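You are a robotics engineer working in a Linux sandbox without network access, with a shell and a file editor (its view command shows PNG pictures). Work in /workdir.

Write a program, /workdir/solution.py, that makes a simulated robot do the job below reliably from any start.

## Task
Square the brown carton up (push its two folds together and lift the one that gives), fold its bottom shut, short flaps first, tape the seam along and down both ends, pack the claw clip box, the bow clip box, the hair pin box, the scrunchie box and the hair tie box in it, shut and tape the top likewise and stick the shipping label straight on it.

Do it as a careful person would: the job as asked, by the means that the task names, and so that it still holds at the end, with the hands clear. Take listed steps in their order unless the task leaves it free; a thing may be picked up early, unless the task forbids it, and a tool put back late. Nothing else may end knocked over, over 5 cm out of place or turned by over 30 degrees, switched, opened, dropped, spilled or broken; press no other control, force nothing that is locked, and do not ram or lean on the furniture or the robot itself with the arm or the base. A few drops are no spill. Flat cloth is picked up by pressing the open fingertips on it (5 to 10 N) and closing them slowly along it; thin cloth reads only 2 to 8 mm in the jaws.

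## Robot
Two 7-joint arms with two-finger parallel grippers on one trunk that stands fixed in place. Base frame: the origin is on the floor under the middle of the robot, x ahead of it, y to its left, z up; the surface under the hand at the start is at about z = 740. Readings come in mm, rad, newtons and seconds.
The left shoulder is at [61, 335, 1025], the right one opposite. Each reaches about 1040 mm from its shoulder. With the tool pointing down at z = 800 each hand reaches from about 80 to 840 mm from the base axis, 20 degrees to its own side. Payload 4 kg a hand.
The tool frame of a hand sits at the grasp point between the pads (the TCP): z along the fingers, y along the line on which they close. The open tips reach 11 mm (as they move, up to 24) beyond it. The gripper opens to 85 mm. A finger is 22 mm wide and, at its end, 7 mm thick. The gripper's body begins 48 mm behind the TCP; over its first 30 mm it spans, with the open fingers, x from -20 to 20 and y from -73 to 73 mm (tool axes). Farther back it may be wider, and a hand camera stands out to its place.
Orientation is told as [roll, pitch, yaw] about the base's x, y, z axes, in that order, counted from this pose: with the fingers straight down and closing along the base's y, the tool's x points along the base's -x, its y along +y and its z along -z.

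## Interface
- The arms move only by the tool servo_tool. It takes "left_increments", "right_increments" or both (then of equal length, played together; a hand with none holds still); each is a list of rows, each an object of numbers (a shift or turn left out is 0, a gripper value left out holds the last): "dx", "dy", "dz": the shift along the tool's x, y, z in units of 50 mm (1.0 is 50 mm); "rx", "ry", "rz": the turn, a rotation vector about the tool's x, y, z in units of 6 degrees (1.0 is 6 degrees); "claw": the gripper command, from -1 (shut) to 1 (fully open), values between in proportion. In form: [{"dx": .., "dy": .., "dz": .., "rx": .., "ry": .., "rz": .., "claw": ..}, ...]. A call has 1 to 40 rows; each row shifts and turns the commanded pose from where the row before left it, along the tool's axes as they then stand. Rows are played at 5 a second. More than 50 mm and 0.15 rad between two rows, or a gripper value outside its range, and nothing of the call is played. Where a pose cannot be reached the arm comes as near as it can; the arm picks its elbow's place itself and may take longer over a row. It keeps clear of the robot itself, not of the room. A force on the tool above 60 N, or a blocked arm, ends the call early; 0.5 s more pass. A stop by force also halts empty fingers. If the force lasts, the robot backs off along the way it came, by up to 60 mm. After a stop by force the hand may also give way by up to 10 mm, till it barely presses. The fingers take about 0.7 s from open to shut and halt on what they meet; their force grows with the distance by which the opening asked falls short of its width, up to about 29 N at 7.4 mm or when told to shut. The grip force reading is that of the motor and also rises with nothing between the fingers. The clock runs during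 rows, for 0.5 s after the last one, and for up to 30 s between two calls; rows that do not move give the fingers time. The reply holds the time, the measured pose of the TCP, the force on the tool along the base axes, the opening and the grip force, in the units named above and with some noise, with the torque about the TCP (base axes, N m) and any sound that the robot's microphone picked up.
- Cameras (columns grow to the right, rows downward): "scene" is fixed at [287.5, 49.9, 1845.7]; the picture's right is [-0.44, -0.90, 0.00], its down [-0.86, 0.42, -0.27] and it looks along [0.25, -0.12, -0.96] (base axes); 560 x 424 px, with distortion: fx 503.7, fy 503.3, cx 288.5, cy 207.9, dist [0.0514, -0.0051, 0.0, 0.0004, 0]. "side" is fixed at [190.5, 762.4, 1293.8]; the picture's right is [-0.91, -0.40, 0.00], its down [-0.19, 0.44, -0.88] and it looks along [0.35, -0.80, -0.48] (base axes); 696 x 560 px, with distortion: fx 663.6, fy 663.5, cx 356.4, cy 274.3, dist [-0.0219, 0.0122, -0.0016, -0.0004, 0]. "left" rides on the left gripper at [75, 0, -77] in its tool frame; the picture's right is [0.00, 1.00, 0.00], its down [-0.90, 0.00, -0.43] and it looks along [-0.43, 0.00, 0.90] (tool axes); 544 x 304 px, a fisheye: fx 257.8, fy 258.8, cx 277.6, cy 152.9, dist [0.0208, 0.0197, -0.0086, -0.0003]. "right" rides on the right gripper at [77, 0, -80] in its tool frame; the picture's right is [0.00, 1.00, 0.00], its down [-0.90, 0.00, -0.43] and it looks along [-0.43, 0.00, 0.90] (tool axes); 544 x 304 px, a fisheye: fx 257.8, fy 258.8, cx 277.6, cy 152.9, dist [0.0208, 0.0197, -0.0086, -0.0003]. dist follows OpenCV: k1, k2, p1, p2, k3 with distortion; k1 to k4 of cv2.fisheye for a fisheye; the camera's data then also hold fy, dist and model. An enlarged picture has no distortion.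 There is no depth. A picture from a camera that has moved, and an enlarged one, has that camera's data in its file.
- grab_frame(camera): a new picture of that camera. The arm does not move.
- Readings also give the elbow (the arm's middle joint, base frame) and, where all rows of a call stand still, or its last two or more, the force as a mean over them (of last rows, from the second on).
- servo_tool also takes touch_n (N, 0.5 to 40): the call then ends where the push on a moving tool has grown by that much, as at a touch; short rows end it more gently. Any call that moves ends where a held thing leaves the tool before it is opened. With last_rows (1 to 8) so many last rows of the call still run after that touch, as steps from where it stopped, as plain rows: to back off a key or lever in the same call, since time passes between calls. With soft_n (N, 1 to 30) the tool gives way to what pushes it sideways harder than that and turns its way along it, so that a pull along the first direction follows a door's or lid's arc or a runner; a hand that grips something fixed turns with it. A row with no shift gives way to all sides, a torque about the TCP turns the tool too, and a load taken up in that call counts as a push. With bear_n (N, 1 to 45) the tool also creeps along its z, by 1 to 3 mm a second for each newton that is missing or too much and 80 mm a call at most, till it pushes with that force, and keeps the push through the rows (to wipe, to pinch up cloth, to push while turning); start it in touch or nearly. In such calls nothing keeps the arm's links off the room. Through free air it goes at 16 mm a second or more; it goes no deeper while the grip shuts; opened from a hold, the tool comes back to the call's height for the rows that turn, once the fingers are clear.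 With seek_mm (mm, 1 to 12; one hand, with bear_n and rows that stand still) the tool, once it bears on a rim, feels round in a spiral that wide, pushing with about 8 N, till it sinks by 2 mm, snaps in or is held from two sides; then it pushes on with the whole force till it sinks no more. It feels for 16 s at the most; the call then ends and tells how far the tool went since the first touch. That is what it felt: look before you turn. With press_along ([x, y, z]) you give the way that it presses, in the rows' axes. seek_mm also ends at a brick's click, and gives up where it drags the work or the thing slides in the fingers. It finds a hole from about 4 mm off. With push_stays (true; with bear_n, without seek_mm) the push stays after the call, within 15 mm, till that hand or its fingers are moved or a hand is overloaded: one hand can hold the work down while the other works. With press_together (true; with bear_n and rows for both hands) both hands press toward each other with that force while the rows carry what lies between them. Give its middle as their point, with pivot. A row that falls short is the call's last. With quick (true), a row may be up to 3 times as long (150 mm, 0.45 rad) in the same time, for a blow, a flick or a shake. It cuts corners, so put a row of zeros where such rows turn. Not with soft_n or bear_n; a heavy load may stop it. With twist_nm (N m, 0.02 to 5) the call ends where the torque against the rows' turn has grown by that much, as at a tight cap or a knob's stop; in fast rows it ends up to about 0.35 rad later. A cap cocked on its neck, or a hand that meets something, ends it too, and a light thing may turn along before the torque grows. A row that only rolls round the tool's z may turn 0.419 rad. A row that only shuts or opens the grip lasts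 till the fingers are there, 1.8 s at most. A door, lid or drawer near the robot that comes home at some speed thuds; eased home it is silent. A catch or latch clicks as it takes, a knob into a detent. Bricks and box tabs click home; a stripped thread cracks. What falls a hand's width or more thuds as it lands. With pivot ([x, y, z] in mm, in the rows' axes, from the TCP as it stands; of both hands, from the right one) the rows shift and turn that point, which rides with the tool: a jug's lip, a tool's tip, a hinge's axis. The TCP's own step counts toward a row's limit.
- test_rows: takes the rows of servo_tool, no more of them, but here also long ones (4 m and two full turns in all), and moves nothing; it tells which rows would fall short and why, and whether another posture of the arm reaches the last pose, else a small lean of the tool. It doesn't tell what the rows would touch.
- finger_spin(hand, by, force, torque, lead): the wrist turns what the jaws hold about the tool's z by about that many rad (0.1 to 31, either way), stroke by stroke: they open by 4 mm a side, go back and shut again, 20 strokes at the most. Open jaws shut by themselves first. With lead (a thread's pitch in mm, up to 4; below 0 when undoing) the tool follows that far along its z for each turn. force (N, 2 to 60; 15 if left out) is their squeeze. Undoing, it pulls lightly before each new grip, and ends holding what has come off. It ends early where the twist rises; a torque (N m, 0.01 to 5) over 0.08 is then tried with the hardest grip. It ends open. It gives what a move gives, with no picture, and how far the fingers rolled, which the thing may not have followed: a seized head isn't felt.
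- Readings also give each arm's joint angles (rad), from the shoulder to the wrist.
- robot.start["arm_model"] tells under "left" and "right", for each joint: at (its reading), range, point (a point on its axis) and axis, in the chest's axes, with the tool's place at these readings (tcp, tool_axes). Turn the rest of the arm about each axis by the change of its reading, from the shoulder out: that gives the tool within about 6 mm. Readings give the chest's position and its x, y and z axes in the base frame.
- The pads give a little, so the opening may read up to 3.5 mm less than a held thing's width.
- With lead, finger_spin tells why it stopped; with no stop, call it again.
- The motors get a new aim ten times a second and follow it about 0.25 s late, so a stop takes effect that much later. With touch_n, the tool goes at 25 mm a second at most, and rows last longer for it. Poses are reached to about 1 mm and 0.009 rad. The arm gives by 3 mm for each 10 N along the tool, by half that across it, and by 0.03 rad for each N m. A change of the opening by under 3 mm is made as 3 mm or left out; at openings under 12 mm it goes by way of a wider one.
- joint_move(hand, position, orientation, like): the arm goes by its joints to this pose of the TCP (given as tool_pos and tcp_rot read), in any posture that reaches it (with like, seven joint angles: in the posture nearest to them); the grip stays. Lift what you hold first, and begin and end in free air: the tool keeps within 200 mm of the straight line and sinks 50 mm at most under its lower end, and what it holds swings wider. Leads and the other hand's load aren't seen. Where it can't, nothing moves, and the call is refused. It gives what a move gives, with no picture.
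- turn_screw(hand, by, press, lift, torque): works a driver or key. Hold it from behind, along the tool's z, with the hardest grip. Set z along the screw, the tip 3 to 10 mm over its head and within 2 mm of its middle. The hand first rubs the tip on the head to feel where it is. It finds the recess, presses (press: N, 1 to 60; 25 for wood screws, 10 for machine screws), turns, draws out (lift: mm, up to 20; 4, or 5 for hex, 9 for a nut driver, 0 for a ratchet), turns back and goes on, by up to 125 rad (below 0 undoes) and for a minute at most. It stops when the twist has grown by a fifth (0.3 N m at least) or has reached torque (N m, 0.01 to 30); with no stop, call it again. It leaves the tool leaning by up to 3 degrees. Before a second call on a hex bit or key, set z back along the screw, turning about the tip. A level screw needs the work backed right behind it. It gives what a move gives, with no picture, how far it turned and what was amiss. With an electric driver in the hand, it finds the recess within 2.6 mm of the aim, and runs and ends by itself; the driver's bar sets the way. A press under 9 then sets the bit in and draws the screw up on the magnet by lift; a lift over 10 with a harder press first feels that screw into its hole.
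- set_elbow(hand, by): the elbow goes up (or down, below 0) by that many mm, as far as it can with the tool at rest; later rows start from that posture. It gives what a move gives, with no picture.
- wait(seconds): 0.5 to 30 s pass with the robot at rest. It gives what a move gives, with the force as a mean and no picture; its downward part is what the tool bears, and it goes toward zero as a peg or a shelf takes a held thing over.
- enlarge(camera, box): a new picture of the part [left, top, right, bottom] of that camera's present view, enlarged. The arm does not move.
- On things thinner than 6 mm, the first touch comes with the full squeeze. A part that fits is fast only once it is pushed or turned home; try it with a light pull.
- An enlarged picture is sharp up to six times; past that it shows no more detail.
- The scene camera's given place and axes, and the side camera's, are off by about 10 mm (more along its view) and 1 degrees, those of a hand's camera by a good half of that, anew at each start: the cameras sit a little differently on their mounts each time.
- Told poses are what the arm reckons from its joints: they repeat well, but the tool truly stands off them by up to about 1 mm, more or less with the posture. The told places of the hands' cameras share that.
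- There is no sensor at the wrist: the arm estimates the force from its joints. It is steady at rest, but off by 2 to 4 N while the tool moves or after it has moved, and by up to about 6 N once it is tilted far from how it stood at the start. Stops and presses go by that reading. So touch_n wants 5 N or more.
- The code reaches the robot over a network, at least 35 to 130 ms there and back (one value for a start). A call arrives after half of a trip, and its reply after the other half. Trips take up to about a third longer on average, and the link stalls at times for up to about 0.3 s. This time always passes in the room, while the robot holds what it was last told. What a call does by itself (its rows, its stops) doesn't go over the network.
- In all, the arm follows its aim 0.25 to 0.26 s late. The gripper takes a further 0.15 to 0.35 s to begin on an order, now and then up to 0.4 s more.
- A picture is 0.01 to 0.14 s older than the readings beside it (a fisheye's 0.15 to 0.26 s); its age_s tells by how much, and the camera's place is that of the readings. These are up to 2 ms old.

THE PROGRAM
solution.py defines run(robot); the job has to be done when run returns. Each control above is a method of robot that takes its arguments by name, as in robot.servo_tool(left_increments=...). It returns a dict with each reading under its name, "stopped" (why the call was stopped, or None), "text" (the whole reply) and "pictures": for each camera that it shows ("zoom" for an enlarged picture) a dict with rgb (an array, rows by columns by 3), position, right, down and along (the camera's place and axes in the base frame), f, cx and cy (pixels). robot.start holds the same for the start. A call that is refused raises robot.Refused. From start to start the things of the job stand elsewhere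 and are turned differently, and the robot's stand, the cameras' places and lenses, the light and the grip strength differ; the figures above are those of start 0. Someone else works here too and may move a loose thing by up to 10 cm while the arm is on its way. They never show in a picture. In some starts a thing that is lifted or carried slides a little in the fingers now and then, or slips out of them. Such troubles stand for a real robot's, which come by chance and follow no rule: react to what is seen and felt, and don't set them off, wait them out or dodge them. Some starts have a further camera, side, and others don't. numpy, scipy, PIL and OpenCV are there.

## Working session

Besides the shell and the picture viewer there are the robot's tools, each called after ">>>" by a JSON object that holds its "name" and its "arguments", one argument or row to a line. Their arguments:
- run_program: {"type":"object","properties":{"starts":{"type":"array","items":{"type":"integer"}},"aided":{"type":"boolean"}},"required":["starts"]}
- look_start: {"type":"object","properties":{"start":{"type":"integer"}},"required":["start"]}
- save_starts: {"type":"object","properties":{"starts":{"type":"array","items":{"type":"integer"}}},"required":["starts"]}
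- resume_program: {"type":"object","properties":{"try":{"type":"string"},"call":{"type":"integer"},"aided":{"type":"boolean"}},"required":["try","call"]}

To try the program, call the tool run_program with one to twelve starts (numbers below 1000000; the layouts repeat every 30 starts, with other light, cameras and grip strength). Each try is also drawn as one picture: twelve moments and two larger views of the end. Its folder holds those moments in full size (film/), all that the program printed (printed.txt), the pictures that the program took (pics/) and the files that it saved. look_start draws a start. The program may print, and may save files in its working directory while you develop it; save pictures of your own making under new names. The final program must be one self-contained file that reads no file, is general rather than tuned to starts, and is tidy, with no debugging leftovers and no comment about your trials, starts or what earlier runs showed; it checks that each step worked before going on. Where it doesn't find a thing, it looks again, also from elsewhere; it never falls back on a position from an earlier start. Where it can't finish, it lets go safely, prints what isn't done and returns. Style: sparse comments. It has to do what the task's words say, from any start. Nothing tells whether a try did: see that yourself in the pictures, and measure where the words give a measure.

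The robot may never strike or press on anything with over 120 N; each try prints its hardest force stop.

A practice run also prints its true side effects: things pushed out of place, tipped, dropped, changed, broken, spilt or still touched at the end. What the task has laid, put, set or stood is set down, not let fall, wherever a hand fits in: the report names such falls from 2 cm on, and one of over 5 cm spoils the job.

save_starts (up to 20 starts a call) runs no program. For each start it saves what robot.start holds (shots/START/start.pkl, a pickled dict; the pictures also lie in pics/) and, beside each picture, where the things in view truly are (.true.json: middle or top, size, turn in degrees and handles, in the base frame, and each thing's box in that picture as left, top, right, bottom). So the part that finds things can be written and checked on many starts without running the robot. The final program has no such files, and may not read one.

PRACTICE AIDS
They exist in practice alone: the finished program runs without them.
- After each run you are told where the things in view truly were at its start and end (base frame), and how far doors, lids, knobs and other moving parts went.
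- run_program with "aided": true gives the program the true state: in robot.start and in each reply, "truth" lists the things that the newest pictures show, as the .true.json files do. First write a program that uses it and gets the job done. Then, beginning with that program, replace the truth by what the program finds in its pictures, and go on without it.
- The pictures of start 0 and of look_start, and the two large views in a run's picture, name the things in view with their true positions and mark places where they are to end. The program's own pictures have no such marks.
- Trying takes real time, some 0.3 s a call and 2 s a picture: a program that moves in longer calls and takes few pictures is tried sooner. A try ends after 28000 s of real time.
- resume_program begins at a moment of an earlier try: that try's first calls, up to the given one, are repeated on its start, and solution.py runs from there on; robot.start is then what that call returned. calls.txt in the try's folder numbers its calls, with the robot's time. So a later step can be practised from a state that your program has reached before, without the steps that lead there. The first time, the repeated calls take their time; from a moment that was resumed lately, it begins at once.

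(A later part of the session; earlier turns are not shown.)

```bash
cd /workdir; cat src/geo.py; cat src/see.py
```

```text
LONG, SHORT, HIGH, FLAP, FLAT = 213.5, 153.5, 95., 73., 357.
TOP_UPSIDE_DOWN, TOP_UPRIGHT = TABLE+FLAP+HIGH+1, TABLE+HIGH
GUN_AXIS, LABEL_HEIGHT, TRAY_FLOOR = TABLE+29, TABLE+75, TABLE+4
BOXES = {'claw clip box': V(85, 46, 34), 'bow clip box': V(80, 50, 26), 'hair pin box': V(70, 36, 20),
         'scrunchie box': V(54, 54, 34), 'hair tie box': V(75, 40, 28)}
# Two stacks in the middle, clear of the short flaps' swing: how far aside, at what height, and whether held by its length.
PACKING = {'claw clip box': (-27, TABLE+4), 'bow clip box': (-28, TABLE+38), 'hair pin box': (38, TABLE+7.5, True),
           'scrunchie box': (42, TABLE+27.5), 'hair tie box': (-4, TABLE+64)}


def lean(n, r, deg):
    """Fingers toward n, the hand standing back along r by deg, its camera on the outer side."""
    c, s = np.cos(deg*DEG), np.sin(deg*DEG)
    return frame(n*c-r*s, -n*s-r*c)


def touching(point, normal, R, gap=0.):
    """The pose in which the fingertips just meet a face."""
    return at_tip(point+normal*(10*abs(R[:, 0] @ normal)+(gap/2+6)*abs(R[:, 1] @ normal)), R, gap)


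def on_flap(hinge, inward, angle, R, out=55):
    c, s = np.cos(angle*DEG), np.sin(angle*DEG)
    normal = Z*s-inward*c
    return touching(hinge+out*(Z*c+inward*s)+2*normal, normal, R)


def viewpoint(target, along, distance, up):
    """The tool pose whose camera looks at the target, with up at the picture's top."""
    R = frame(along, up) @ turn(Y, 25.5)
    return target-unit(along)*distance-R @ V(76, 0, -78), R


def lifted(pair, height):
    return [shift(pose, height*Z) for pose in pair]


STANCES = [(side, outward) for outward in (0, 10, 20) for side in (1, -1)]


def beside_fold(u, side, outward):
    return turn(u, -outward) @ frame(-Z, side*across(u))


def at_folds(fold, u, stance, angle, press, height=0.):
    """Both hands on the flat carton's folds while the right one rises by angle.

    They start leaning outward, so that the edges of their tips push between the two layers.
    """
    v, upright = across(u), beside_fold(u, *stance)
    fold = fold+Z*stance[1]*.17
    diagonal = (210+147*np.cos(angle*DEG))*u+147*np.sin(angle*DEG)*Z
    back = np.interp(angle, (60, 90), (15, 38))
    over = turn(v, np.interp(angle, (24, 50, 90), (15, -12, -21)))
    left, right = turn(v, -back) @ upright, over @ upright
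    depth = np.interp(angle, (24, 50), (1.5-height, 12))
    return [at_tip(fold+(press-7)*u+(7*np.sin(back*DEG)+np.interp(angle, (24, 50), (height, 1.2)))*Z, left),
            at_tip(fold+diagonal+5*Z+7*over @ u-press*unit(diagonal)+depth*right[:, 2], right)]


def at_right_wall(fold, u, angle, stance):
    c, s = np.cos(angle*DEG), np.sin(angle*DEG)
    return at_tip(fold+(216+max(147*c, 127*c))*u+(127*s+3)*Z, beside_fold(u, *stance))


def turning(start, end, h, tilt, slope, side):
    """One hand's poses that come to an end wall, carry the carton from start to end, and leave it.

    Start and end hold a place, the long axis and a roll: 0 lying, 90 bottom up, 180 lying again, 270 upright.
    """
    (a, u, roll), (b, w, next_roll) = start, end

    def pose(k, half, raised=0.):
        rolled = (next_roll-roll)*k
        axis = turn(Z, wrap(bearing(w)-bearing(u))*k) @ u
        bottom = turn(axis, -roll-rolled) @ -across(axis)
        height = (HIGH/2+FLAP*(bottom[2] > 0))*abs(bottom[2])+(SHORT/2+1.75)*norm(bottom[:2])
        middle = at_height(a+(b-a)*k, TABLE+height+raised)-20*(next_roll == 270)*bottom
        n = axis if h == 'left' else -axis
        return touching(middle-n*half, -n, lean(n, turn(axis, tilt-rolled) @ Z, slope) @ turn(Z, side), 56)

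    def over(k):
        return shift(pose(k, 150), Z*(1000-pose(k, 150)[0][2]))

    hold, lift = LONG/2-3.25, 1.5+7*(next_roll != roll)
    return ([over(0), pose(0, 135), pose(0, 118)],
            [pose(0, hold)]+[pose(k, hold, lift) for k in np.linspace(0, 1, 19)]+[pose(1, hold, -1)],
            [pose(1, 113), pose(1, 135), over(1)])


def at_short_flaps(place, t, top, angle):
    return [on_flap(at_height(place, top-6)-n*LONG/2, n, angle, lean(n, Z, np.interp(angle, (20, 90), (92, 72)))) for n in (-t, t)]


def at_long_flaps(place, t, top, angle, slope):
    g, slope, out = across(t), np.interp(angle, (0, 80), (72, slope)), np.interp(angle, (30, 80), (55, 46))
    return [on_flap(at_height(place, top-2)-n*SHORT/2, n, angle, lean(n, Z, slope), out) for n in (-g, g)]


def in_long_flaps(place, t, top, angle):
    g = across(t)
    return [on_flap(at_height(place, top-2)+n*SHORT/2, n, angle, lean(-n, Z, 75), 58) for n in (g, -g)]


def on_seam(place, t, top, along, aside):
    return at_tip(at_height(place+along*t, top), turn(t, aside) @ frame(-Z, t), 50)


def beside_seam(place, t, top):
    g = across(t)
    return at_tip(at_height(place+10*t-58*g, top+4), turn(g, -15) @ frame(lean(g, Z, 55)[:, 2], t))


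def gun_grip(slant, reach=181., depth=3.):
    """The tool's pose in the gun's axes, which stand at the roller: x from the handle, z along the roller."""
    return V(-reach, 30, depth), frame(X*np.sin(slant*DEG)-Z*np.cos(slant*DEG), X)


SAGGED = gun_grip(38, 194)


def gun_balls(grip):
    """Balls that cover the gun, in the tool's axes."""
    balls = V((0, 0, 0, 28), (-108, 58, 0, 56), (-275, 30, 0, 25))
    return np.c_[(balls[:, :3]-grip[0]) @ grip[1], balls[:, 3]]


def holding(origin, axes, grip):
    return origin+axes @ grip[0], axes @ grip[1]


def held(pose, grip):
    axes = pose[1] @ grip[1].T
    return pose[0]-axes @ grip[0], axes


def hanging(t, tilt):
    return frame(across(t), -(Z*np.cos(tilt*DEG)+t*np.sin(tilt*DEG)))


# Places of the roller: along the seam, above the top, and the gun's tilt.
TAPE_START = (-148, 0, 0), (-142, -42, 0), (-130, -42, 0)
TAPE_FIRST_END = (-109, -42, 0), (-110, -2, 0), (-116, 10, 0), (-112, 18, 0), (-100, 18, 0), (-100, 7.5, 0), (-68, 7.5, 0)
TAPE_TOP = (20, 7.5, 10), (95, 8, 40)
TAPE_FAR_END = (104, 8, 50), (112, 13, 52), (124, 8, 57), (126, -14, 62), (108, -16, 62), (108, -51, 62)
TAPE_LEAVE = (150, -50, 44), (155, 60, 25), (60, 70, 0)
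TAPE_PASS = TAPE_START, TAPE_FIRST_END, TAPE_TOP, TAPE_FAR_END, TAPE_LEAVE


def taping(place, t, top, grip, *stretches):
    return [holding(at_height(place+a*t, top+z), hanging(t, tilt), grip) for s in stretches for a, z, tilt in s]


def before_taping(place, t, top, grip):
    return holding(at_height(place-120*t+110*across(t), top+60), hanging(t, 0), grip)


def label_pinch(side):
    """The tool's pose in the label's axes (x toward its far end, z up), pointing side degrees to the right of x."""
    d = heading(-side)
    return at_tip(V(-33, min(side, 45)*12/45, 0), frame(d, across(d)))


def peeling(middle, axes, side):
    axes = frame(Z, axes[:, 0])
    pinch, along = holding(middle, axes, label_pinch(side)), axes[:, 0]
    before = shift(pinch, -60*pinch[1][:, 2])
    return [shift(before, 130*Z), before, pinch, shift(pinch, 50*(Z-along)), shift(pinch, 200*Z-70*along)]


def label_place(place, t):
    return at_height(place+37.5*across(t), TOP_UPRIGHT)


def laying(place, t, pinch):
    """The label is held sloping, so that its far end meets the carton first."""
    axes = turn(across(t), 25) @ frame(Z, t)
    low = holding(label_place(place, t)+22*Z-33*t+33*axes[:, 0], axes, pinch)
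    out = shift(low, -35*low[1][:, 2])
    return [shift(low, 100*Z), shift(low, 45*Z), low, out, shift(out, 90*Z)]


class Eyes(Bot):
    """Knows where the things are."""

    def __init__(self, robot):
        super().__init__(robot)
        self.mount, self.views = {}, []
        self.place, self.axis, self.roll, self.shear, self.flaps = None, -Y, 0, 2., OPEN
        self.seen_roll, self.in_hand = 0, SAGGED
        self.gun = self.label = self.tray = None
        self.boxes = {}

    def top(self):
        return TOP_UPSIDE_DOWN if self.roll == 90 else TOP_UPRIGHT

    def view(self, h):
        self.wait(.5)
        view = View(self.call('grab_frame', camera=h)['pictures'][h], self.pose(h), self.gap(h))
        if h in self.mount:
            view.settle(*self.mount[h])
        return view

    def look(self, h, target, along, distance, ups):
        other = HANDS[h == 'left']
        if norm((self.aim[other][0]-target)[:2]) < 330:
            self.park(other)
        self.stage(h, self.choose(h, [[viewpoint(target, along, distance, up)] for up in ups], ()), 85, ())
        return self.view(h)

    def find(self, name, h, search, target, distance, ups, along=-Z, middle=lambda found: found[0]):
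        """Looks again, from elsewhere, until the thing is plainly seen near the picture's middle."""
        self.views = []
        for k in range(5):
            self.views = [self.look(h, target, along, distance, ups[k:]+ups[:k])]+self.views[:2]
            found, agree = search(self.views)
            if agree > .6:
                off, target = norm((middle(found)-target)[:2]), at_height(middle(found), target[2])
                if agree > GOOD and off < 60:
                    return found
            else:
                distance = 420
            along = .35*heading(100+140*k)-Z
        raise Failed(f'the {name} is not plainly seen')

    def confirm(self, name, place, fitted):
        found, agree = fitted
        if agree < .7 or norm((found[0]-place)[:2]) > 11:
            raise Failed(f'the {name} is not where it was')

    # The first look round

    def calibrate(self, h):
        side = 1 if h == 'left' else -1

        def look(target, tilt, distance, up):
            target = at_height(target+self.random.normal(0, 15, 3), TABLE)
            return self.look(h, target, tilt-Z, distance, [heading(side*(up+d)) for d in (0, 30, -30)])

        def settle(error, margin):
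            for view in views:
                view.settle(error, wood, margin)

        self.mount.pop(h, None)
        views = [look(V(x, side*y, 0), ahead*X, 430, up) for x, y, ahead, up in ((470, 240, 0, 90), (480, 280, 0, 0), (640, 140, .4, -20))]
        wood = wood_tint(views)
        settle(np.zeros(6), 25)
        carton = largest(views, TABLE, 'card')[1]
        self.room.put('leaflet', carton+400*X, 0, (400, 900, 265))
        views += [look(carton, tilt, distance, up) for tilt, distance, up in ((0*X, 260, 0), (-.2*side*Y, 310, -80), (.3*X, 420, -125))]
        settle(np.zeros(6), 25)
        x, agree = fit_mount(views)
        if agree < .9:
            raise Failed(f'the {h} camera does not show the flat carton plainly')
        settle(x[3:], 3)
        self.mount[h] = x[3:], wood
        self.place, self.axis = at_height(x, TABLE), heading(x[2])
        return views

    def survey(self):
        middles, radii = self.arm['right'].balls(self.joints('right')[None])
        self.room.wall = min(self.room.wall, (middles[0, :, 1]-radii).min()-25)
        self.room.put('things', V(560, 0, 0), 0, (700, 1500, 110))
        self.room.put('leaflet', V(880, 0, 0), 0, (400, 900, 265))
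        self.park('right', 85)
        views = self.calibrate('left')
        self.park('left')
        views += self.calibrate('right')
        near, far = table_corners(views)
        on_table = [view.within(near, far) for view in views]
        found = {'leaflet': find_leaflet(on_table), 'label': best_fit(search_label(views)), 'gun': best_fit(search_gun(views))}
        for name, (_, agree) in found.items():
            if agree < .75:
                raise Failed(f'the {name} is not plainly seen')
        self.boxes = {name: largest(views, TABLE+30, name)[1] for name in BOXES}
        self.tray = find_tray(on_table)
        self.room.edge, self.room.wall = near[:2]
        self.room.drop('things')
        self.room.put('tray', *self.tray, (218, 212, 38))
        self.note_leaflet(*found['leaflet'][0])
        self.note_label(*found['label'][0])
        self.note_gun(*found['gun'][0])

    def note_leaflet(self, edge, axes):
        R = axes @ turn(X, -33)
        self.room.boxes['leaflet'] = edge+axes @ V(0, 87, 133)+60*R[:, 1], R, V(212, 60, 160)

    # The carton

    def note_carton(self):
        points = np.concatenate(carton_parts(0*Z, 0, self.roll, self.shear, self.flaps))-TABLE*Z
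        low, high = points.min(0), points.max(0)
        middle = self.place+frame(Z, self.axis) @ (low+high)/2
        self.room.put('carton', middle, bearing(self.axis), (*(high-low)[:2], high[2]))

    def see_carton(self, h='left'):
        def search(views):
            return best_fit(search_carton(views, self.place, self.axis, (self.roll, self.seen_roll), self.shear, self.flaps), .86)

        self.note_carton()
        u, v = self.axis, across(self.axis)
        if self.roll % 180:
            way = at_height(self.place, self.top()), 320, [v, -u, u, -v]
        elif self.shear < 15:
            way = self.place-30*v, 400, [v, -v, u, -u]
        else:
            way = self.place+50*Z, 380, [-v, u, -u, v], .55*v-Z
        self.place, self.axis, self.roll, self.shear, self.flaps = self.find('carton', h, search, *way)
        self.seen_roll = self.roll
        self.note_carton()

    def confirm_carton(self, *hands):
        views = [self.view(h) for h in hands]
        self.confirm('carton', self.place, fit_carton(views, self.place, self.axis, self.roll, self.shear, self.flaps))

    def seam_is_taped(self):
        self.see_carton()
        t, g, middle = -self.axis, across(self.axis), at_height(self.place, self.top())
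        shows = [np.quantile(stands_out(self.views[0], middle+np.outer(range(-90, 91, 15), t), g), .2)]
        for h, n in (('left', t), ('right', -t)):
            end = middle+LONG/2*n
            view = self.look(h, end-20*Z, -.83*n-Z, 220, [n, across(n), -across(n)])
            shows.append(stands_out(view, end-np.outer((20, 30), Z), g).min())
        return min(shows) > .17 and self.flaps[2:].min() > 75

    # The gun

    def note_gun(self, roller, axes):
        self.gun = roller, axes
        for part, middle, half in (('handle', V(-222, 30, 0), V(75, 13, 17)), ('roll', V(-104, 57, 0), V(52, 52, 29)),
                                   ('roller', V(-25, 10, 0), V(39, 24, 29))):
            self.room.boxes['gun '+part] = roller+axes @ middle, axes, half

    def note_grip(self):
        self.arm['left'].load = gun_balls(self.in_hand)

    def see_gun(self):
        def middle(pose):
            return pose[0]+pose[1] @ V(-150, 30, 0)

        self.note_gun(*self.find('tape gun', 'left', lambda views: best_fit(search_gun(views)),
                                 at_height(middle(self.gun), GUN_AXIS), 300, [-Y, Y, X], middle=middle))
        return self.gun

    def see_grip(self):
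        view = self.view('left')
        (p, R), gun = view.pose, held(view.pose, self.in_hand)
        (roller, axes), agree = fit_gun([view], gun, IN_FINGERS, gun[1], 'white')
        if agree < GOOD:
            raise Failed('the gun does not sit in the hand as it should')
        place = (p-roller) @ axes
        self.in_hand = gun_grip(np.arcsin(axes[:, 0] @ R[:, 2])/DEG, -place[0], place[2])
        self.note_grip()

    # The boxes and the label

    def floor_at(self, spot):
        middle, yaw = self.tray
        return TRAY_FLOOR if np.abs((spot-middle) @ turn(Z, yaw))[:2].max() < 100 else TABLE

    def see_box(self, name):
        pose = self.find(name, 'right', lambda views: best_fit(search_box(views, name, self.floor_at)),
                         at_height(self.boxes[name], TABLE+25), 250, [X, Y, -Y, -X])
        self.boxes[name] = pose[0]
        return pose

    def is_packed(self, name):
        self.see_carton('right')
        found = patches(chart(self.views[:1], TABLE+50, name) > .5)
        spots = [np.abs((middle-self.place) @ frame(Z, self.axis)) for area, middle, *_ in found if area > 700]
        return any(a < LONG/2 and b < SHORT/2 for a, b, _ in spots)

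    def note_label(self, middle, axes):
        self.label = middle, axes
        self.room.put('feeder', middle+60*axes[:, 0], bearing(axes[:, 0]), (110, 100, 106))

    def see_label(self):
        self.note_label(*self.find('label', 'left', lambda views: best_fit(search_label(views), .88), self.label[0], 240, [X, -Y, Y]))
        return self.label

    def see_pinch(self, pinch):
        """The right camera tells how the label sits in the left hand."""
        view, (p, R) = self.view('right'), self.pose('left')
        middle, axes = held((p, R), pinch)
        pivot = p+R[:, 2]*tip_reach(0)
        starts = [(pivot+T @ (middle-pivot), T @ axes) for T in (turn(axes[:, 2], angle) for angle in (0, 25, -25))]
        (middle, axes), agree = best_fit(fit_label([view], start, axes) for start in starts)
        if agree < .7:
            raise Failed('the label is not in the hand')
        return (p-middle) @ axes, axes.T @ R
```

```bash
cd /workdir; cat src/vision.py; cat src/shapes.py
```

```text
# Hue and its tolerance, least and most strength of colour, all told from the grey that goes with the table's wood.
COLOURS = {'grey': (0, 360, -1, .15), 'white': (0, 360, -1, .15), 'wood': (8, 25, .15, .4), 'card': (5, 11, .4, 9), 'tape': (2, 11, .75, 9),
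           'blue': (182, 14, .25, 9), 'claw clip box': (233, 25, .17, 9), 'bow clip box': (-53, 25, .15, 9),
           'hair pin box': (156, 14, .25, 9), 'scrunchie box': (22, 8, .5, 9), 'hair tie box': (118, 22, .14, 9)}
MAP_CORNER, MAP_CELL = V(120, -860, 0), 3.
MAP = MAP_CORNER+MAP_CELL*np.moveaxis(np.mgrid[:340, :560, :1][..., 0], 0, -1)


def block(x, y, z):
    return V(*[(a, b, c) for a in x for b in y for c in z])


def cuboid(size):
    return block(*np.outer(size, (-.5, .5)))


def drum(x, y, radius, z):
    return V(*[(x+radius*np.cos(a), y+radius*np.sin(a), c) for a in np.arange(32)*np.pi/16 for c in z])


def ramp(x, width):
    return np.clip(.5+x/width, 0, 1)


class View:
    """A hand camera's picture, the rays of its pixels and their colours."""

    def __init__(self, picture, pose, gap):
        self.rgb, self.pose, self.gap = picture['rgb'], pose, gap
        self.told = picture['position'], np.column_stack([picture[k] for k in ('right', 'down', 'along')])
        self.focus, self.centre, self.bend = V(picture['f'], picture['fy']), V(picture['cx'], picture['cy']), V(*picture['dist'])
        self.local = self.unbend(np.dstack(np.indices(self.rgb.shape[:2])[::-1]))
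        r, g, b = np.log(cv2.GaussianBlur(np.float32(self.rgb), (0, 0), .8)+3).transpose(2, 0, 1)
        self.light, self.tint = (r+g+b)/3, r-b+1j*(g-(r+b)/2)
        self.bright = ramp(self.light-np.percentile(self.light, 80)+.5, .3)
        self.settle(np.zeros(6), 0, 30)

    def unbend(self, pixels):
        d = (pixels-self.centre)/self.focus
        angles = np.linspace(0, 1.3, 200)
        r = norm(d)[..., None]+1e-9
        angle = np.interp(r, angles*np.polyval([*self.bend[::-1], 1], angles**2), angles)
        return np.concatenate([d/r*np.sin(angle), np.cos(angle)], -1)

    def mounted(self, error):
        p, R = self.told
        return p+R @ error[:3], R @ Rotation.from_rotvec(error[3:]*DEG).as_matrix()

    def settle(self, error, wood, margin=3):
        """Takes the error of the camera's mount and the tint of the wood into account."""
        self.place, self.axes = self.mounted(error)
        self.rays = np.float32(self.local @ self.axes.T)
        colour = self.tint-wood+(.28+.04j)
        self.hue, self.strength = np.angle(colour)/DEG, np.abs(colour)
        half, (p, R) = self.gap/2, self.pose
        finger = block((-11, 11), (half, half+13), (-20, tip_reach(self.gap))), np.r_[block((-14, 14), (half, half+25), [-18]), block((-20, 20), (0, half/5+62), [-55])]
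        self.clear = self.outside([p+(part*(1, side, 1)) @ R.T for part in finger for side in (1, -1)], self.rays) > margin
        self.clear &= self.light > 2.5

    def within(self, low, high):
        """The same view, without what lies beyond the table's corners."""
        part = copy(self)
        spots = (self.place+self.rays*(TABLE-self.place[2])/np.minimum(self.rays[..., 2:], -.01))[..., :2]
        part.clear = self.clear & np.all((spots > low[:2]+8) & (spots < high[:2]-8), -1)
        return part

    def outside(self, parts, rays):
        """How many pixels each ray passes outside of these convex parts."""
        nearest = np.inf
        for part in parts:
            d = unit(part-self.place)
            flat = d @ frame(d.mean(0), self.axes[:, 0]+.3*self.axes[:, 1])
            rim = d[cv2.convexHull(np.float32(flat[:, :2]/flat[:, 2:]), returnPoints=False)[:, 0]]
            normals = np.cross(np.roll(rim, -1, 0), rim)
            nearest = np.minimum(nearest, (np.float32(unit(normals)) @ rays.reshape(-1, 3).T).max(0))
        return self.focus[0]*nearest.reshape(rays.shape[:-1])

    def share(self, *colours):
        total = np.zeros(self.hue.shape)
        for colour in colours:
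            hue, tolerance, least, most = COLOURS[colour]
            total += np.minimum.reduce([ramp(tolerance-np.abs(wrap(self.hue-hue)), 6), ramp(self.strength-least, .1),
                                        ramp(most-self.strength, .1), self.bright+(colour != 'white')])
        return np.minimum(total, 1)

    def pixels(self, P):
        d = (P-self.place) @ self.axes
        r = norm(d[..., :2])[..., None]+1e-9
        angle = np.minimum(np.arctan2(r, d[..., 2:]), 1.3)
        return np.float32(self.centre+self.focus*d[..., :2]/r*angle*np.polyval([*self.bend[::-1], 1], angle**2))

    def sample(self, image, P):
        return cv2.remap(np.float32(image), self.pixels(P).reshape(len(P), -1, 2), None, cv2.INTER_LINEAR).reshape(P.shape[:-1])


def wood_tint(views):
    """On the table, the wood's tint lies between that of grey things and that of card."""
    spots = MAP[100:220:4, 110:430:4]+TABLE*Z
    tints = np.concatenate([(v.sample(v.tint.real, spots)+1j*v.sample(v.tint.imag, spots))[v.sample(v.clear, spots) == 1] for v in views])
    tints = tints[np.abs(tints.real-np.median(tints.real)) < .1]
    return np.median(tints.real)+1j*np.median(tints.imag)


def chart(views, z, *colours):
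    """A map of how much of these colours the views show at the height z."""
    total = weight = 0
    for v in views:
        steep = v.clear*np.maximum(-v.rays[..., 2], 0)**4
        total, weight = total+v.sample(v.share(*colours)*steep, MAP+z*Z), weight+v.sample(steep, MAP+z*Z)
    return total/(weight+.005)


def patches(mask):
    """The area, middle, yaw and width of each patch on a map."""
    mask = cv2.morphologyEx(cv2.morphologyEx(np.uint8(mask), cv2.MORPH_CLOSE, np.ones((3, 3))), cv2.MORPH_OPEN, np.ones((3, 3)))
    found = []
    for outline in cv2.findContours(mask, cv2.RETR_EXTERNAL, cv2.CHAIN_APPROX_SIMPLE)[0]:
        a, b, c, _ = MAP_CORNER+MAP_CELL*np.c_[cv2.boxPoints(cv2.minAreaRect(outline))[:, ::-1], np.zeros(4)]
        found.append((cv2.contourArea(outline)*MAP_CELL**2, (a+c)/2, bearing(max(a-b, c-b, key=norm)), min(norm(a-b), norm(c-b))))
    return found


def largest(views, z, *colours):
    found = patches(chart(views, z, *colours) > .5)
    if not found:
        raise Failed(f'no {colours[0]} in sight')
    return max(found, key=lambda patch: patch[0])


def fit(views, layers, model, guess, spread, warp=None):
    """Moves a model until its outlines lie on those in the views; also tells how well they agree.

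    The model gives convex parts for each layer; a layer names its own colours and those that surely aren't its.
    """
    sheets = []
    for v in views:
        for k, (own, foreign) in enumerate(layers):
            seen = v.share(*own)
            sheets.append((v, k, seen, v.clear & (seen+v.share(*foreign) > .6)))

    def outside(x, all_rays):
        parts = model(x)
        return [v.outside(warp(x, v, parts[k]) if warp else parts[k], rays) for (v, k, _, _), rays in zip(sheets, all_rays)]

    def near_outlines(x, width):
        step, picked = max(1, int(width/2)), []
        thinned, size = np.s_[::step, ::step], 2*int(2.5*width/step)+1
        for (v, _, seen, known), far in zip(sheets, outside(x, [s[0].rays[thinned] for s in sheets])):
            band = (cv2.morphologyEx(np.uint8(far < .7), cv2.MORPH_GRADIENT, np.ones((size, size))) > 0) & known[thinned]
            skip = band.sum()//1500+1
            picked.append((v.rays[thinned][band][::skip], seen[thinned][band][::skip], np.full(band.sum(), step*skip**.5)[::skip]))
        rays, seen, weights = zip(*picked)
        return rays, np.concatenate(seen), np.concatenate(weights)

    def misfit(x, rays, seen, width):
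        return .5-.5*np.tanh(np.concatenate(outside(x, rays))/width)-seen

    x = guess = V(*guess)
    for width in (10, 10, 5, 2.5, 1.2):
        rays, seen, weights = near_outlines(x, width)
        for _ in range(4):
            costs = V(*[np.r_[misfit(y, rays, seen, width)*weights/(3*width**.5), (y-guess)/spread] for y in [x, *(x+.05*np.eye(len(x)))]])
            step = np.linalg.lstsq((costs[1:]-costs[0]).T/.05, costs[0], rcond=None)[0]
            x = x-step/max(1, np.abs(step).max()/(2*width))
    rays, seen, _ = near_outlines(x, 2.4)
    far = np.concatenate(outside(x, rays))
    wrong = np.abs((far < 0)-seen)[np.abs(far) > 2]
    return x, 1-(wrong.sum()+20)/(len(wrong)+40)


ANY = tuple(COLOURS)
ON_TABLE, TUMBLED, IN_FINGERS = V(99, 99, .01, .01, .01, 30), V(99, 99, 30, 20, 20, 30), V(30, .7, 30, .5, 6, .5)
OPEN = np.zeros(4)
GOOD = .82


def carton_parts(place, yaw, roll, shear, flaps):
    """Flaps holds the angles of the short and the long pair on the side that is being worked on."""
    side, walls, parts = V(np.cos(shear*DEG), 0, np.sin(shear*DEG)), [], []
    bottom, top = (flaps, OPEN) if roll < 180 else (OPEN+90, flaps)
    for k, sign in enumerate((-1, 1, -1, 1)):
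        along, half, hinge, out, middle = (side, 75, 41.7, np.cross(Y, side), 105*X) if k < 2 else (X, 105, 45.5, Z, 75*side)
        out, middle = sign*out, sign*(middle+1.75*out)
        walls.append(middle+cuboid((2*half+1.7, 2*hinge, 3.5)) @ V(along, Y, out))
        for end, angle in ((-Y, bottom[k]*DEG), (Y, top[k]*DEG)):
            c, s = np.cos(angle), np.sin(angle)
            parts.append(middle+hinge*end+block((3-half, half-3), (0, 75.7), (-1.75, 1.75)) @ V(along, c*end-s*out, s*end+c*out))
    height = {90: 121, 270: 47.5}.get(roll, 3.5+75*side[2])
    R = turn(Z, yaw) @ turn(X, -roll)
    return [at_height(place, TABLE+height)+part @ R.T for part in [np.concatenate(walls)]+parts]


def fit_carton(views, place, axis, roll, shear, flaps):
    x, agree = fit(views, [(('card',), ('grey', 'wood', 'blue'))], lambda x: [carton_parts(x, x[2], roll, x[3], x[4:])],
                   (*place[:2], bearing(axis), shear, *flaps), V(99, 99, 30, 1.5 if roll else 30, 5, 5, 10, 10))
    return (at_height(x, TABLE), heading(x[2]), roll, x[3], x[4:]), agree


def search_carton(views, place, axis, rolls, shear, flaps):
    yield fit_carton(views, place, axis, rolls[0], shear, flaps)
    _, middle, yaw, _ = largest(views, TABLE+1.2*shear, 'card')
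    for roll in dict.fromkeys(rolls):
        shapes = [(angle, OPEN) for angle in (2, 35, 65, 88)] if roll == 0 else [(88, OPEN)]
        if roll % 180:
            shapes += [(88, V(90, 90, angle, angle)) for angle in (0, 50, 90)]
        for shape in shapes:
            for turned in (0, wrap(yaw-bearing(axis), 90)):
                yield fit_carton(views, middle, turn(Z, turned) @ axis, roll, *shape)


def fit_mount(views):
    """Finds how a camera sits on its mount, and the flat carton with it, from the carton's outline."""

    def remounted(x, view, parts):
        p, R = view.mounted(x[3:])
        return [view.place+(part-p) @ R @ view.axes.T for part in parts]

    _, middle, yaw, _ = largest(views, TABLE, 'card')
    return fit(views, [(('card',), ANY)], lambda x: [carton_parts(x, x[2], 0, 2, OPEN)],
               (*middle[:2], wrap(yaw+90, 180)-90, *[0]*6), V(99, 99, 30, 8, 8, 12, .8, .8, .8), remounted)


def fit_body(views, layers, parts, pose, spread=ON_TABLE, axes=np.eye(3)):
    """Spread tells how far the pose may shift along these axes and turn about them."""

    def moved(x):
        return pose[0]+axes @ x[:3], Rotation.from_rotvec(axes @ x[3:]*DEG).as_matrix() @ pose[1]

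    def model(x):
        p, R = moved(x)
        return [[p+part @ R.T for part in layer] for layer in parts]

    x, agree = fit(views, layers, model, np.zeros(6), spread)
    return moved(x), agree


def fit_box(views, name, pose, spread=ON_TABLE):
    return fit_body(views, [((name,), ANY)], [[cuboid(BOXES[name])]], pose, spread)


def fit_label(views, pose, axes=np.eye(3)):
    return fit_body(views, [(('white',), ('wood', 'card'))], [[cuboid((100, 70, .2))]], pose, ON_TABLE, axes)


GUN_HANDLE, GUN_ROLL = block((-294, -165), (19, 41), (-15, 15)), drum(-102, 56, 54.3, (-25, 25))


def fit_gun(views, pose, spread=ON_TABLE, axes=np.eye(3), ground='wood'):
    """The roll's outside is glossy and may mirror the ground, so it need not show its colour."""
    facing = unit(views[0].place-pose[0]-pose[1] @ GUN_ROLL.mean(0)) @ pose[1][:, 2]
    hub, face = [drum(-102, 56, radius, [25.3*np.sign(facing)]) for radius in (37.6, 54.3)]
    parts = [[GUN_HANDLE, hub], [GUN_HANDLE, face]] if abs(facing) > .5 else [[GUN_HANDLE], [GUN_HANDLE, GUN_ROLL]]
    layers = (('blue',), (ground, 'tape')), ((), (ground,)), (('blue', 'tape'), ())
    return fit_body(views, layers, parts+[[GUN_HANDLE, GUN_ROLL]], pose, spread, axes)


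def best_fit(fits, enough=.92):
    """The first of these fits that agrees well with the pictures, or else the best."""
    best = None, 0
    with suppress(Failed):
        for found in fits:
            best = max(best, found, key=lambda pair: pair[1])
            if best[1] > enough:
                break
    return best


def search_box(views, name, floor_at):
    _, middle, yaw, _ = largest(views, TABLE+25, name)
    for spread in (ON_TABLE, TUMBLED)[:len(views)]:
        for lying in (np.eye(3), turn(X, 90), turn(Z, 90) @ turn(Y, 90)):
            pose = at_height(middle, floor_at(middle)+np.abs(lying[2]) @ BOXES[name]/2), turn(Z, yaw) @ lying
            yield fit_box(views, name, pose, spread)


def search_gun(views):
    handles = [(middle, yaw+way) for area, middle, yaw, width in patches(chart(views, TABLE+45, 'blue') > .4)
               if area > 900 and width < 50 for way in (0, 180)]
    rolls = chart(views, TABLE+50, 'blue', 'tape', 'card')
    handles.sort(key=lambda h: -rolls[norm(MAP-h[0]-135*heading(h[1])) < 60].sum())
    for handle, yaw in handles[:2]:
        for over, lift in ((0, 0), (180, 0), (90, 0), (-90, 12))[:4 if len(views) > 1 else 1]:
            R = turn(Z, yaw) @ turn(Y, -lift) @ turn(X, over)
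            yield fit_gun(views, (at_height(handle, GUN_AXIS+lift)-R @ GUN_HANDLE.mean(0), R), TUMBLED if over else ON_TABLE)


def search_label(views):
    found = [patch for patch in patches(chart(views, LABEL_HEIGHT, 'white') > .5) if patch[1][1] > 0 and 2000 < patch[0] < 12000]
    for _, middle, yaw, _ in sorted(found, key=lambda patch: abs(patch[0]-6500))[:4]:
        yield fit_label(views, (at_height(middle, LABEL_HEIGHT), turn(Z, wrap(yaw, 180))))


def table_corners(views):
    wood = cv2.morphologyEx(np.uint8(chart(views, TABLE, 'wood') > .5), cv2.MORPH_OPEN, np.ones((7, 7)))
    rows, columns = np.flatnonzero(wood.sum(1) > 40), np.flatnonzero(wood.sum(0) > 30)
    if len(rows) < 130 or len(columns) < 300:
        raise Failed('too little of the table is in sight')
    return MAP[rows[0], columns[0]], MAP[rows[-1], columns[-1]]


def find_tray(views):
    boxes = largest(views, TABLE+25, *BOXES)[1]
    for area, middle, yaw, _ in patches(chart(views, TABLE+10, 'grey', *BOXES) > .5):
        if 34000 < area < 56000 and norm(middle-boxes) < 130:
            return middle, yaw
    raise Failed('no tray in sight')


def find_leaflet(views):
    """The leaflet's pose stands at the middle of its lower edge, with y toward its back."""
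    parts = [[cuboid((420, 2, 318)) @ turn(X, -33).T+V(0, 87, 133), block((-210, 210), (0, 190), (0, 2))]]
    labels = cv2.connectedComponents(np.uint8(chart(views, TABLE, 'grey') > .6))[1]
    paper = MAP[labels == 1+np.bincount(labels.ravel(), minlength=2)[1:].argmax()]
    left, right = [paper[np.argmin(paper @ V(1, slope, 0))] for slope in (-.35, .35)]
    return fit_body(views, [(('grey',), ('wood',))], parts, (at_height((left+right)/2, TABLE), turn(Z, bearing(right-left))))


def stands_out(view, spots, aside):
    """How much the colour at each spot differs from that on both sides of it."""

    def colour(steps):
        around = spots[:, None]+np.outer(steps, aside)
        return np.stack([view.sample(image, around).mean(1) for image in (view.tint.real, view.tint.imag, view.light)], 1)

    middle = colour(np.arange(-8, 9, 2))
    return np.minimum(*[norm(middle-colour(side*np.arange(42, 59, 2))) for side in (1, -1)])
```

```bash
cd /workdir; cat build.py; cat src/dev.py src/dev2.py; cat tmp/tr.py; ls; ls runs 2>/dev/null | tail -20
```

```text
"""python3 build.py [truth|real|final] [KEY=VALUE ...] [resume=RUN:STEP]"""
import sys, glob, pickle, re, py_compile
mode = sys.argv[1]
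files = dict(real='core cam dev geo vision shapes see job dev2', final='core geo vision shapes see job')[mode].split()
s = ''.join(open(f'/workdir/src/{f}.py').read() for f in files)
for a in sys.argv[2:]:
    k, v = a.split('=', 1)
    if k == 'resume':
        r, n, *view = v.split(':'); d = glob.glob(f'/workdir/runs/{r}*')[0]; t, blob = pickle.load(open(d+'/states.pkl', 'rb'))[int(n)]
        if view:
            w = pickle.load(open(d+'/data.pkl', 'rb'))[int(view[0])]; S = pickle.loads(blob); S['job'].update(w['me']); S['truth'] = w['truth']; t, blob = w['t'], pickle.dumps(S)
        s += f'RESUME = {blob!r}\nFIRST = {n}\n'; print(d, 't', t)
        print(''.join([l for l in open(d+'/calls.txt') if any(abs(float(x)-t) < .11 for x in re.findall(r'\d+\.\d+', l)[:1])][-3:]))
    elif k == 'add': s += open(v).read()
    else: s += f'{k} = {v}\n'
open('/workdir/solution.py', 'w').write(s); py_compile.compile('/workdir/solution.py', doraise=True)

import pickle, time
np.set_printoptions(precision=1, suppress=True, linewidth=200)
TRUTH = {}; SEEN = []; TROUBLES = []; LASTPIC = [0]
import builtins
def print(*a, **k):
    with open('log.txt', 'a') as f: builtins.print(*a, **k, file=f)
    if re.match(r'\w+: ', str(a[0])): TROUBLES.append(a[0])
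    if str(a[0]).startswith(('Not done', 'RESULT', 'The ')): builtins.print(*a, **k)
_call = Bot.call
def _dev_call(self, name, **a):
    try: r = _call(self, name, **a)
    except Failed as e: print('    REFUSED', name, a.get('hand'), str(e)[:230], np.round(a.get('position', 0)), np.round(a.get('like', 0), 2), 'from', np.round(self.pose(a.get('hand', 'left'))[0]), self.joints(a.get('hand', 'left'))); raise
    if name == 'joint_move' and np.abs(self.joints(a['hand'])-a['like']).max() > .25: print('    OTHER POSTURE', a['hand'], self.joints(a['hand']), np.round(a['like'], 2))
    if name == 'grab_frame': LASTPIC[0] = r['pictures'][a['camera']]
    for t in r.get('truth', []): TRUTH[t['name']] = t
    SEEN[:] = [t['name'] for t in r.get('truth', [])]
    if name == "set_elbow": print("    set_elbow")
    if r.get('stopped') and ('left the tool' not in r['stopped'] or 'thud' in r['text']): print('    STOP', r['stopped'][:80], 't=%.0f' % r['t'], r['left_wrist_force'], r['right_wrist_force'])
    return r
Bot.call = _dev_call
_stage = Bot.stage
def _dev_stage(self, h, poses, *a, **k):
    m = _stage(self, h, poses, *a, **k)
    if m < 10: print("    stage", h, "margin %.0f" % m)
    return m
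Bot.stage = _dev_stage
_go = Bot.go
def _dev_go(self, h, *a, **k):
    r = _go(self, h, *a, **k)
    if sys._getframe(1).f_code.co_name == 'run_tape' and k.get('step', 9) < 5 and h == 'left':
        F = frame(Z, -self.axis); print('      go', I(self.lag(h) @ F), I(self.force(h) @ F), I(self.force('right') @ F), self.heard.count('rip'), 'snap' in self.heard)
    return r
Bot.go = _dev_go
def save(name, p):
    cv2.imwrite(name+'.png', p['rgb'][:, :, ::-1]); pickle.dump(p, open(name+'.pkl', 'wb'))
def snap(b, cam, name):
    p = b.call('grab_frame', camera=cam)['pictures'][cam]; save(name, p); return p
def zoom_at(b, cam, P, rad, name):
    c = b.call('grab_frame', camera=cam)['pictures'][cam]; uv = project(c, P); r = rad/norm(P-c['position'])*c['f']; H, W = c['rgb'].shape[:2]
    box = [max(0, uv[0]-r), max(0, uv[1]-r*H/W), min(W, uv[0]+r), min(H, uv[1]+r*H/W)]
    try: save(name, b.call('enlarge', camera=cam, box=[int(v) for v in box])['pictures']['zoom'])
    except b.robot.Refused: save(name, c)
def state(b, tag='', look=True):
    if look: b.call('grab_frame', camera='scene')
    s = tag+' t=%.0f' % b.last['t']
    for h in HANDS: s += ' %s%s' % (h[0], str(np.round(b.force(h)).astype(int).tolist()).replace(' ', ''))
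    s += ' '+' '.join(''.join(w[0] for w in n.split()[2:])+'=%.0f' % t['now'] for n, t in sorted(TRUTH.items()) if 'now' in t and n in SEEN and abs(t['now']) > .9)
    if 'brown carton' in SEEN:
        c = TRUTH['brown carton']; s += ' | c%s y%.0f t%.0f' % (str([int(v) for v in c['centre']]).replace(' ', ''), c['yaw'], c['tilt'])
    print(s)

import sys, traceback
from copy import deepcopy
DATA = []; STATES = {}; RESUME = None; LAST = 99; FIRST = 0; SHOT = [0]
_view = Job.view
SKIP = ('robot', 'last', 'arm', 'room', 'random', 'views', 'steps', 'attempt')
def _dev_view(self, h):
    v = _view(self, h); names = [f.name for f in traceback.extract_stack()]
    tag = [n for n in names if n.startswith(('see_', 'survey', 'confirm', 'seam_is'))] or [names[-2]]
    DATA.append(dict(tag=tag[-1], hand=h, pic=LASTPIC[0], pose=self.pose(h), gap=self.gap(h), t=self.last['t'], truth=deepcopy(TRUTH), seen=list(SEEN),
                     me={k: deepcopy(v) for k, v in self.__dict__.items() if k not in SKIP}))
    return v
Job.view = _dev_view
_best = best_fit
def best_fit(*a):
    r = _best(*a); AGREE.append(r[1]); return r
AGREE = []
def I(v): return str([int(round(x)) for x in np.ravel(v)]).replace(' ', '')
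def _errors(self, name, a, r):
    T = TRUTH; n = 'brown carton '
    if name == 'see_carton':
        s = 'roll %d %s yaw %.0f shear %.0f flaps %s' % (self.roll, I(self.place[:2]), bearing(self.axis), self.shear, I(self.flaps))
        if n+'back wall' in SEEN and n[:-1] in SEEN:
            side = 'bottom' if self.roll < 180 else 'top'; c = T[n[:-1]]
            s += ' err %s %.1f true %.0f %s' % (I((self.place-(V(*c['centre'])+T[n+'back wall']['centre'])/2)[:2]), wrap(bearing(self.axis)-c['yaw'], 180), T.get(n+'left wall', {'now': 0})['now'], I([T.get(n+k+' '+side+' flap', {'now': 0})['now'] for k in ('left', 'right', 'front', 'back')]))
        return s
    if name == 'see_gun':
        h = r[0]+r[1] @ V(-235, 30, 0); g = T.get('blue tape gun')
        return '%s up %s' % (I(h), I(r[1][2]*10))+(' err %s %.1f tilt %d' % (I(h-g['handles'][0]), wrap(bearing(r[1][:, 0])-g['yaw']), g['tilt']) if g else '')
    if name == 'see_grip':
        p, R = self.pose('left'); p0, R0 = self.in_hand; s0 = np.arcsin(R0[0, 2])/DEG; s = '%.1f %s gap %.1f' % (s0, p0, self.gap('left')); g = T.get('blue tape gun')
        if g:
            A = R @ R0.T; h, m = (V(*g['handles'][0])-p) @ A, (V(*g['centre'])-p) @ A
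            sag = np.arctan2(h[2]-m[2], m[0]-h[0])/DEG; m = m @ turn(Y, sag); s += ' true %.1f %.1f %.1f' % (s0+sag, m[0]+142, -m[2])
        return s
    if name == 'see_box':
        b = T.get(a[0]); return '%s up %s' % (I(r[0]), I(r[1][2]*10))+(' err %s %.0f tilt %d' % (I(r[0]-b['centre']), wrap(bearing(r[1][:, 0])-b['yaw'], 90), b['tilt']) if b else '')
    if name == 'see_label':
        b = T.get('shipping label'); return I(r[0])+(' err %s %.1f' % (I(r[0]-b['centre']), wrap(bearing(r[1][:, 0])-b['yaw']-90)) if b else '')
    if name == 'see_pinch':
        b = TRUTH.get('shipping label'); m, A = held(self.pose('left'), r); return 'moved %s %.1f' % (I(r[0]-a[0][0]), rotvec(r[1] @ a[0][1].T)[2]/DEG)+(' err %s %.1f tilt %d' % (I((m-b['centre']) @ frame(Z, A[:, 0])), wrap(bearing(A[:, 0])-b['yaw']-90), b['tilt']) if b else '')
    if name == 'survey': return 'edge %.0f wall %.0f mounts %s' % (self.room.edge, self.room.wall, [m[0] for m in self.mount.values()])
    if name == 'confirm': return '%s %s %.2f' % (a[0], I(a[2][0][0]-a[1]), a[2][1])
    return str(r)
def _log(name):
    f = getattr(Job, name)
    def g(self, *a, **k):
        n = len(DATA); del AGREE[:]
        if name == 'confirm': print('    confirm', _errors(self, name, a, 0)); return f(self, *a)
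        r = f(self, *a, **k); print('    %s @%d%s' % (name, n, '+%d' % (len(DATA)-n) if len(DATA)-n > 1 else ''), _errors(self, name, a, r), I(np.array(AGREE)*100)); return r
    g.__name__ = name; setattr(Job, name, g)
for _n in 'see_carton see_gun see_grip see_box see_label see_pinch survey confirm seam_is_taped'.split(): _log(_n)
def shot(b, name):
    SHOT[0] += 1
    try: zoom_at(b, 'side' if 'side' in CAMS else 'scene', at_height(b.place, 830), 260, 'z%02d_%s' % (SHOT[0], name))
    except Exception as e: print('no shot', e)
def _watch(name):
    f = getattr(Job, name)
    def g(self, *a, **k):
        try: return f(self, *a, **k)
        except Failed: raise
        except Exception: print(traceback.format_exc()); raise
        finally:
            if WATCH: shot(self, name)
            state(self, name, bool(WATCH))
    g.__name__ = name; setattr(Job, name, g)
WATCH = 0
for _n in 'survey square_up push_folds set_creases turn_carton spread_long_flaps fold_short_flaps fold_long_flaps hold_seam take_gun run_tape put_gun_back pack take_label stick_label'.split(): _watch(_n)
def run(robot):
    global CAMS
    if RESUME:
        d = pickle.loads(RESUME); b = Job.__new__(Job); b.carrying = set(); b.reserved = NO_LOAD; b.__dict__.update(d['job']); b.robot = robot; TRUTH.update(d['truth']); CAMS = d['cams']
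        b.arm = {h: Arm.__new__(Arm) for h in HANDS}; b.room = Room(); b.room.__dict__.update(d['room'])
        for h in HANDS: b.arm[h].__dict__.update(d['arm'][h])
        b.wait(.5)
        for h in HANDS:
            if norm(b.lag(h)) > 3 and norm(b.force(h)) < 5: print('RESYNC', h, b.lag(h)); b.aim[h] = b.pose(h)
    else:
        b = Job(robot); CAMS = list(robot.start['pictures'])
        for t in robot.start.get('truth', []): TRUTH[t['name']] = t
    steps = b.steps(); count = [FIRST]; attempt = b.attempt
    def dev_attempt(step, *a, **k):
        if count[0] < len(steps):
            STATES[count[0]] = (b.last['t'], pickle.dumps(dict(job={k: v for k, v in b.__dict__.items() if k not in ('robot', 'arm', 'room', 'steps', 'attempt', 'views')}, truth=TRUTH, cams=CAMS, room=b.room.__dict__, arm={h: b.arm[h].__dict__ for h in HANDS})))
            print('#%d' % count[0], steps[count[0]][0], 't=%.0f' % b.last['t']); count[0] += 1
        return attempt(step, *a, **k)
    b.attempt = dev_attempt; b.steps = lambda: steps[FIRST:LAST]
    t0 = time.time()
    try: b.work(); print('RESULT %.0f s real, %d troubles: %s' % (time.time()-t0, len(TROUBLES), '; '.join(t[:70] for t in TROUBLES[:4])))
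    finally:
        pickle.dump(DATA, open('data.pkl', 'wb')); pickle.dump(STATES, open('states.pkl', 'wb'))
import sys, glob, re
B = int(sys.argv[2]) if len(sys.argv) > 2 else 2; N = int(sys.argv[3]) if len(sys.argv) > 3 else 4
for f in sorted(glob.glob('runs/%s*/log.txt' % sys.argv[1])):
    L = [l.rstrip() for l in open(f) if 'REFUSED' not in l and 'set_elbow' not in l and not l.startswith('      go')]; step = ''; n = 0; seen = set()
    for i, l in enumerate(L):
        if l.startswith('#'): step = l.split()[0]
        if re.match(r'\w+: ', l) or l.startswith('The '):
            key = re.sub(r'[\d.]+', '', l)+step
            if key in seen or n >= N: continue
            seen.add(key); n += 1; print('==', f.split('/')[1], step, 'x%d' % sum(re.sub(r'[\d.]+', '', k) == re.sub(r'[\d.]+', '', l) for k in L))
            for k in L[max(0, i-B):i]: print('     ', k.strip()[:150])
            print('  ', l.replace('approached as far as the arm can', '').replace('; the commanded pose is now the measured one', '')[:190])
__pycache__
build.py
exp
ikstudy.py
mk.sh
mont.py
off.py
pics
runs
shots
sim.py
solution.py
src
start0
tmp
tools.py
061_start72
061_start73
061_start74
061_start75
061_start76
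061_start77
062_start73
063_start74
064_start77
065_start73
066_start78
066_start79
066_start80
066_start81
066_start82
066_start83
066_start84
066_start85
066_start86
066_start87
```

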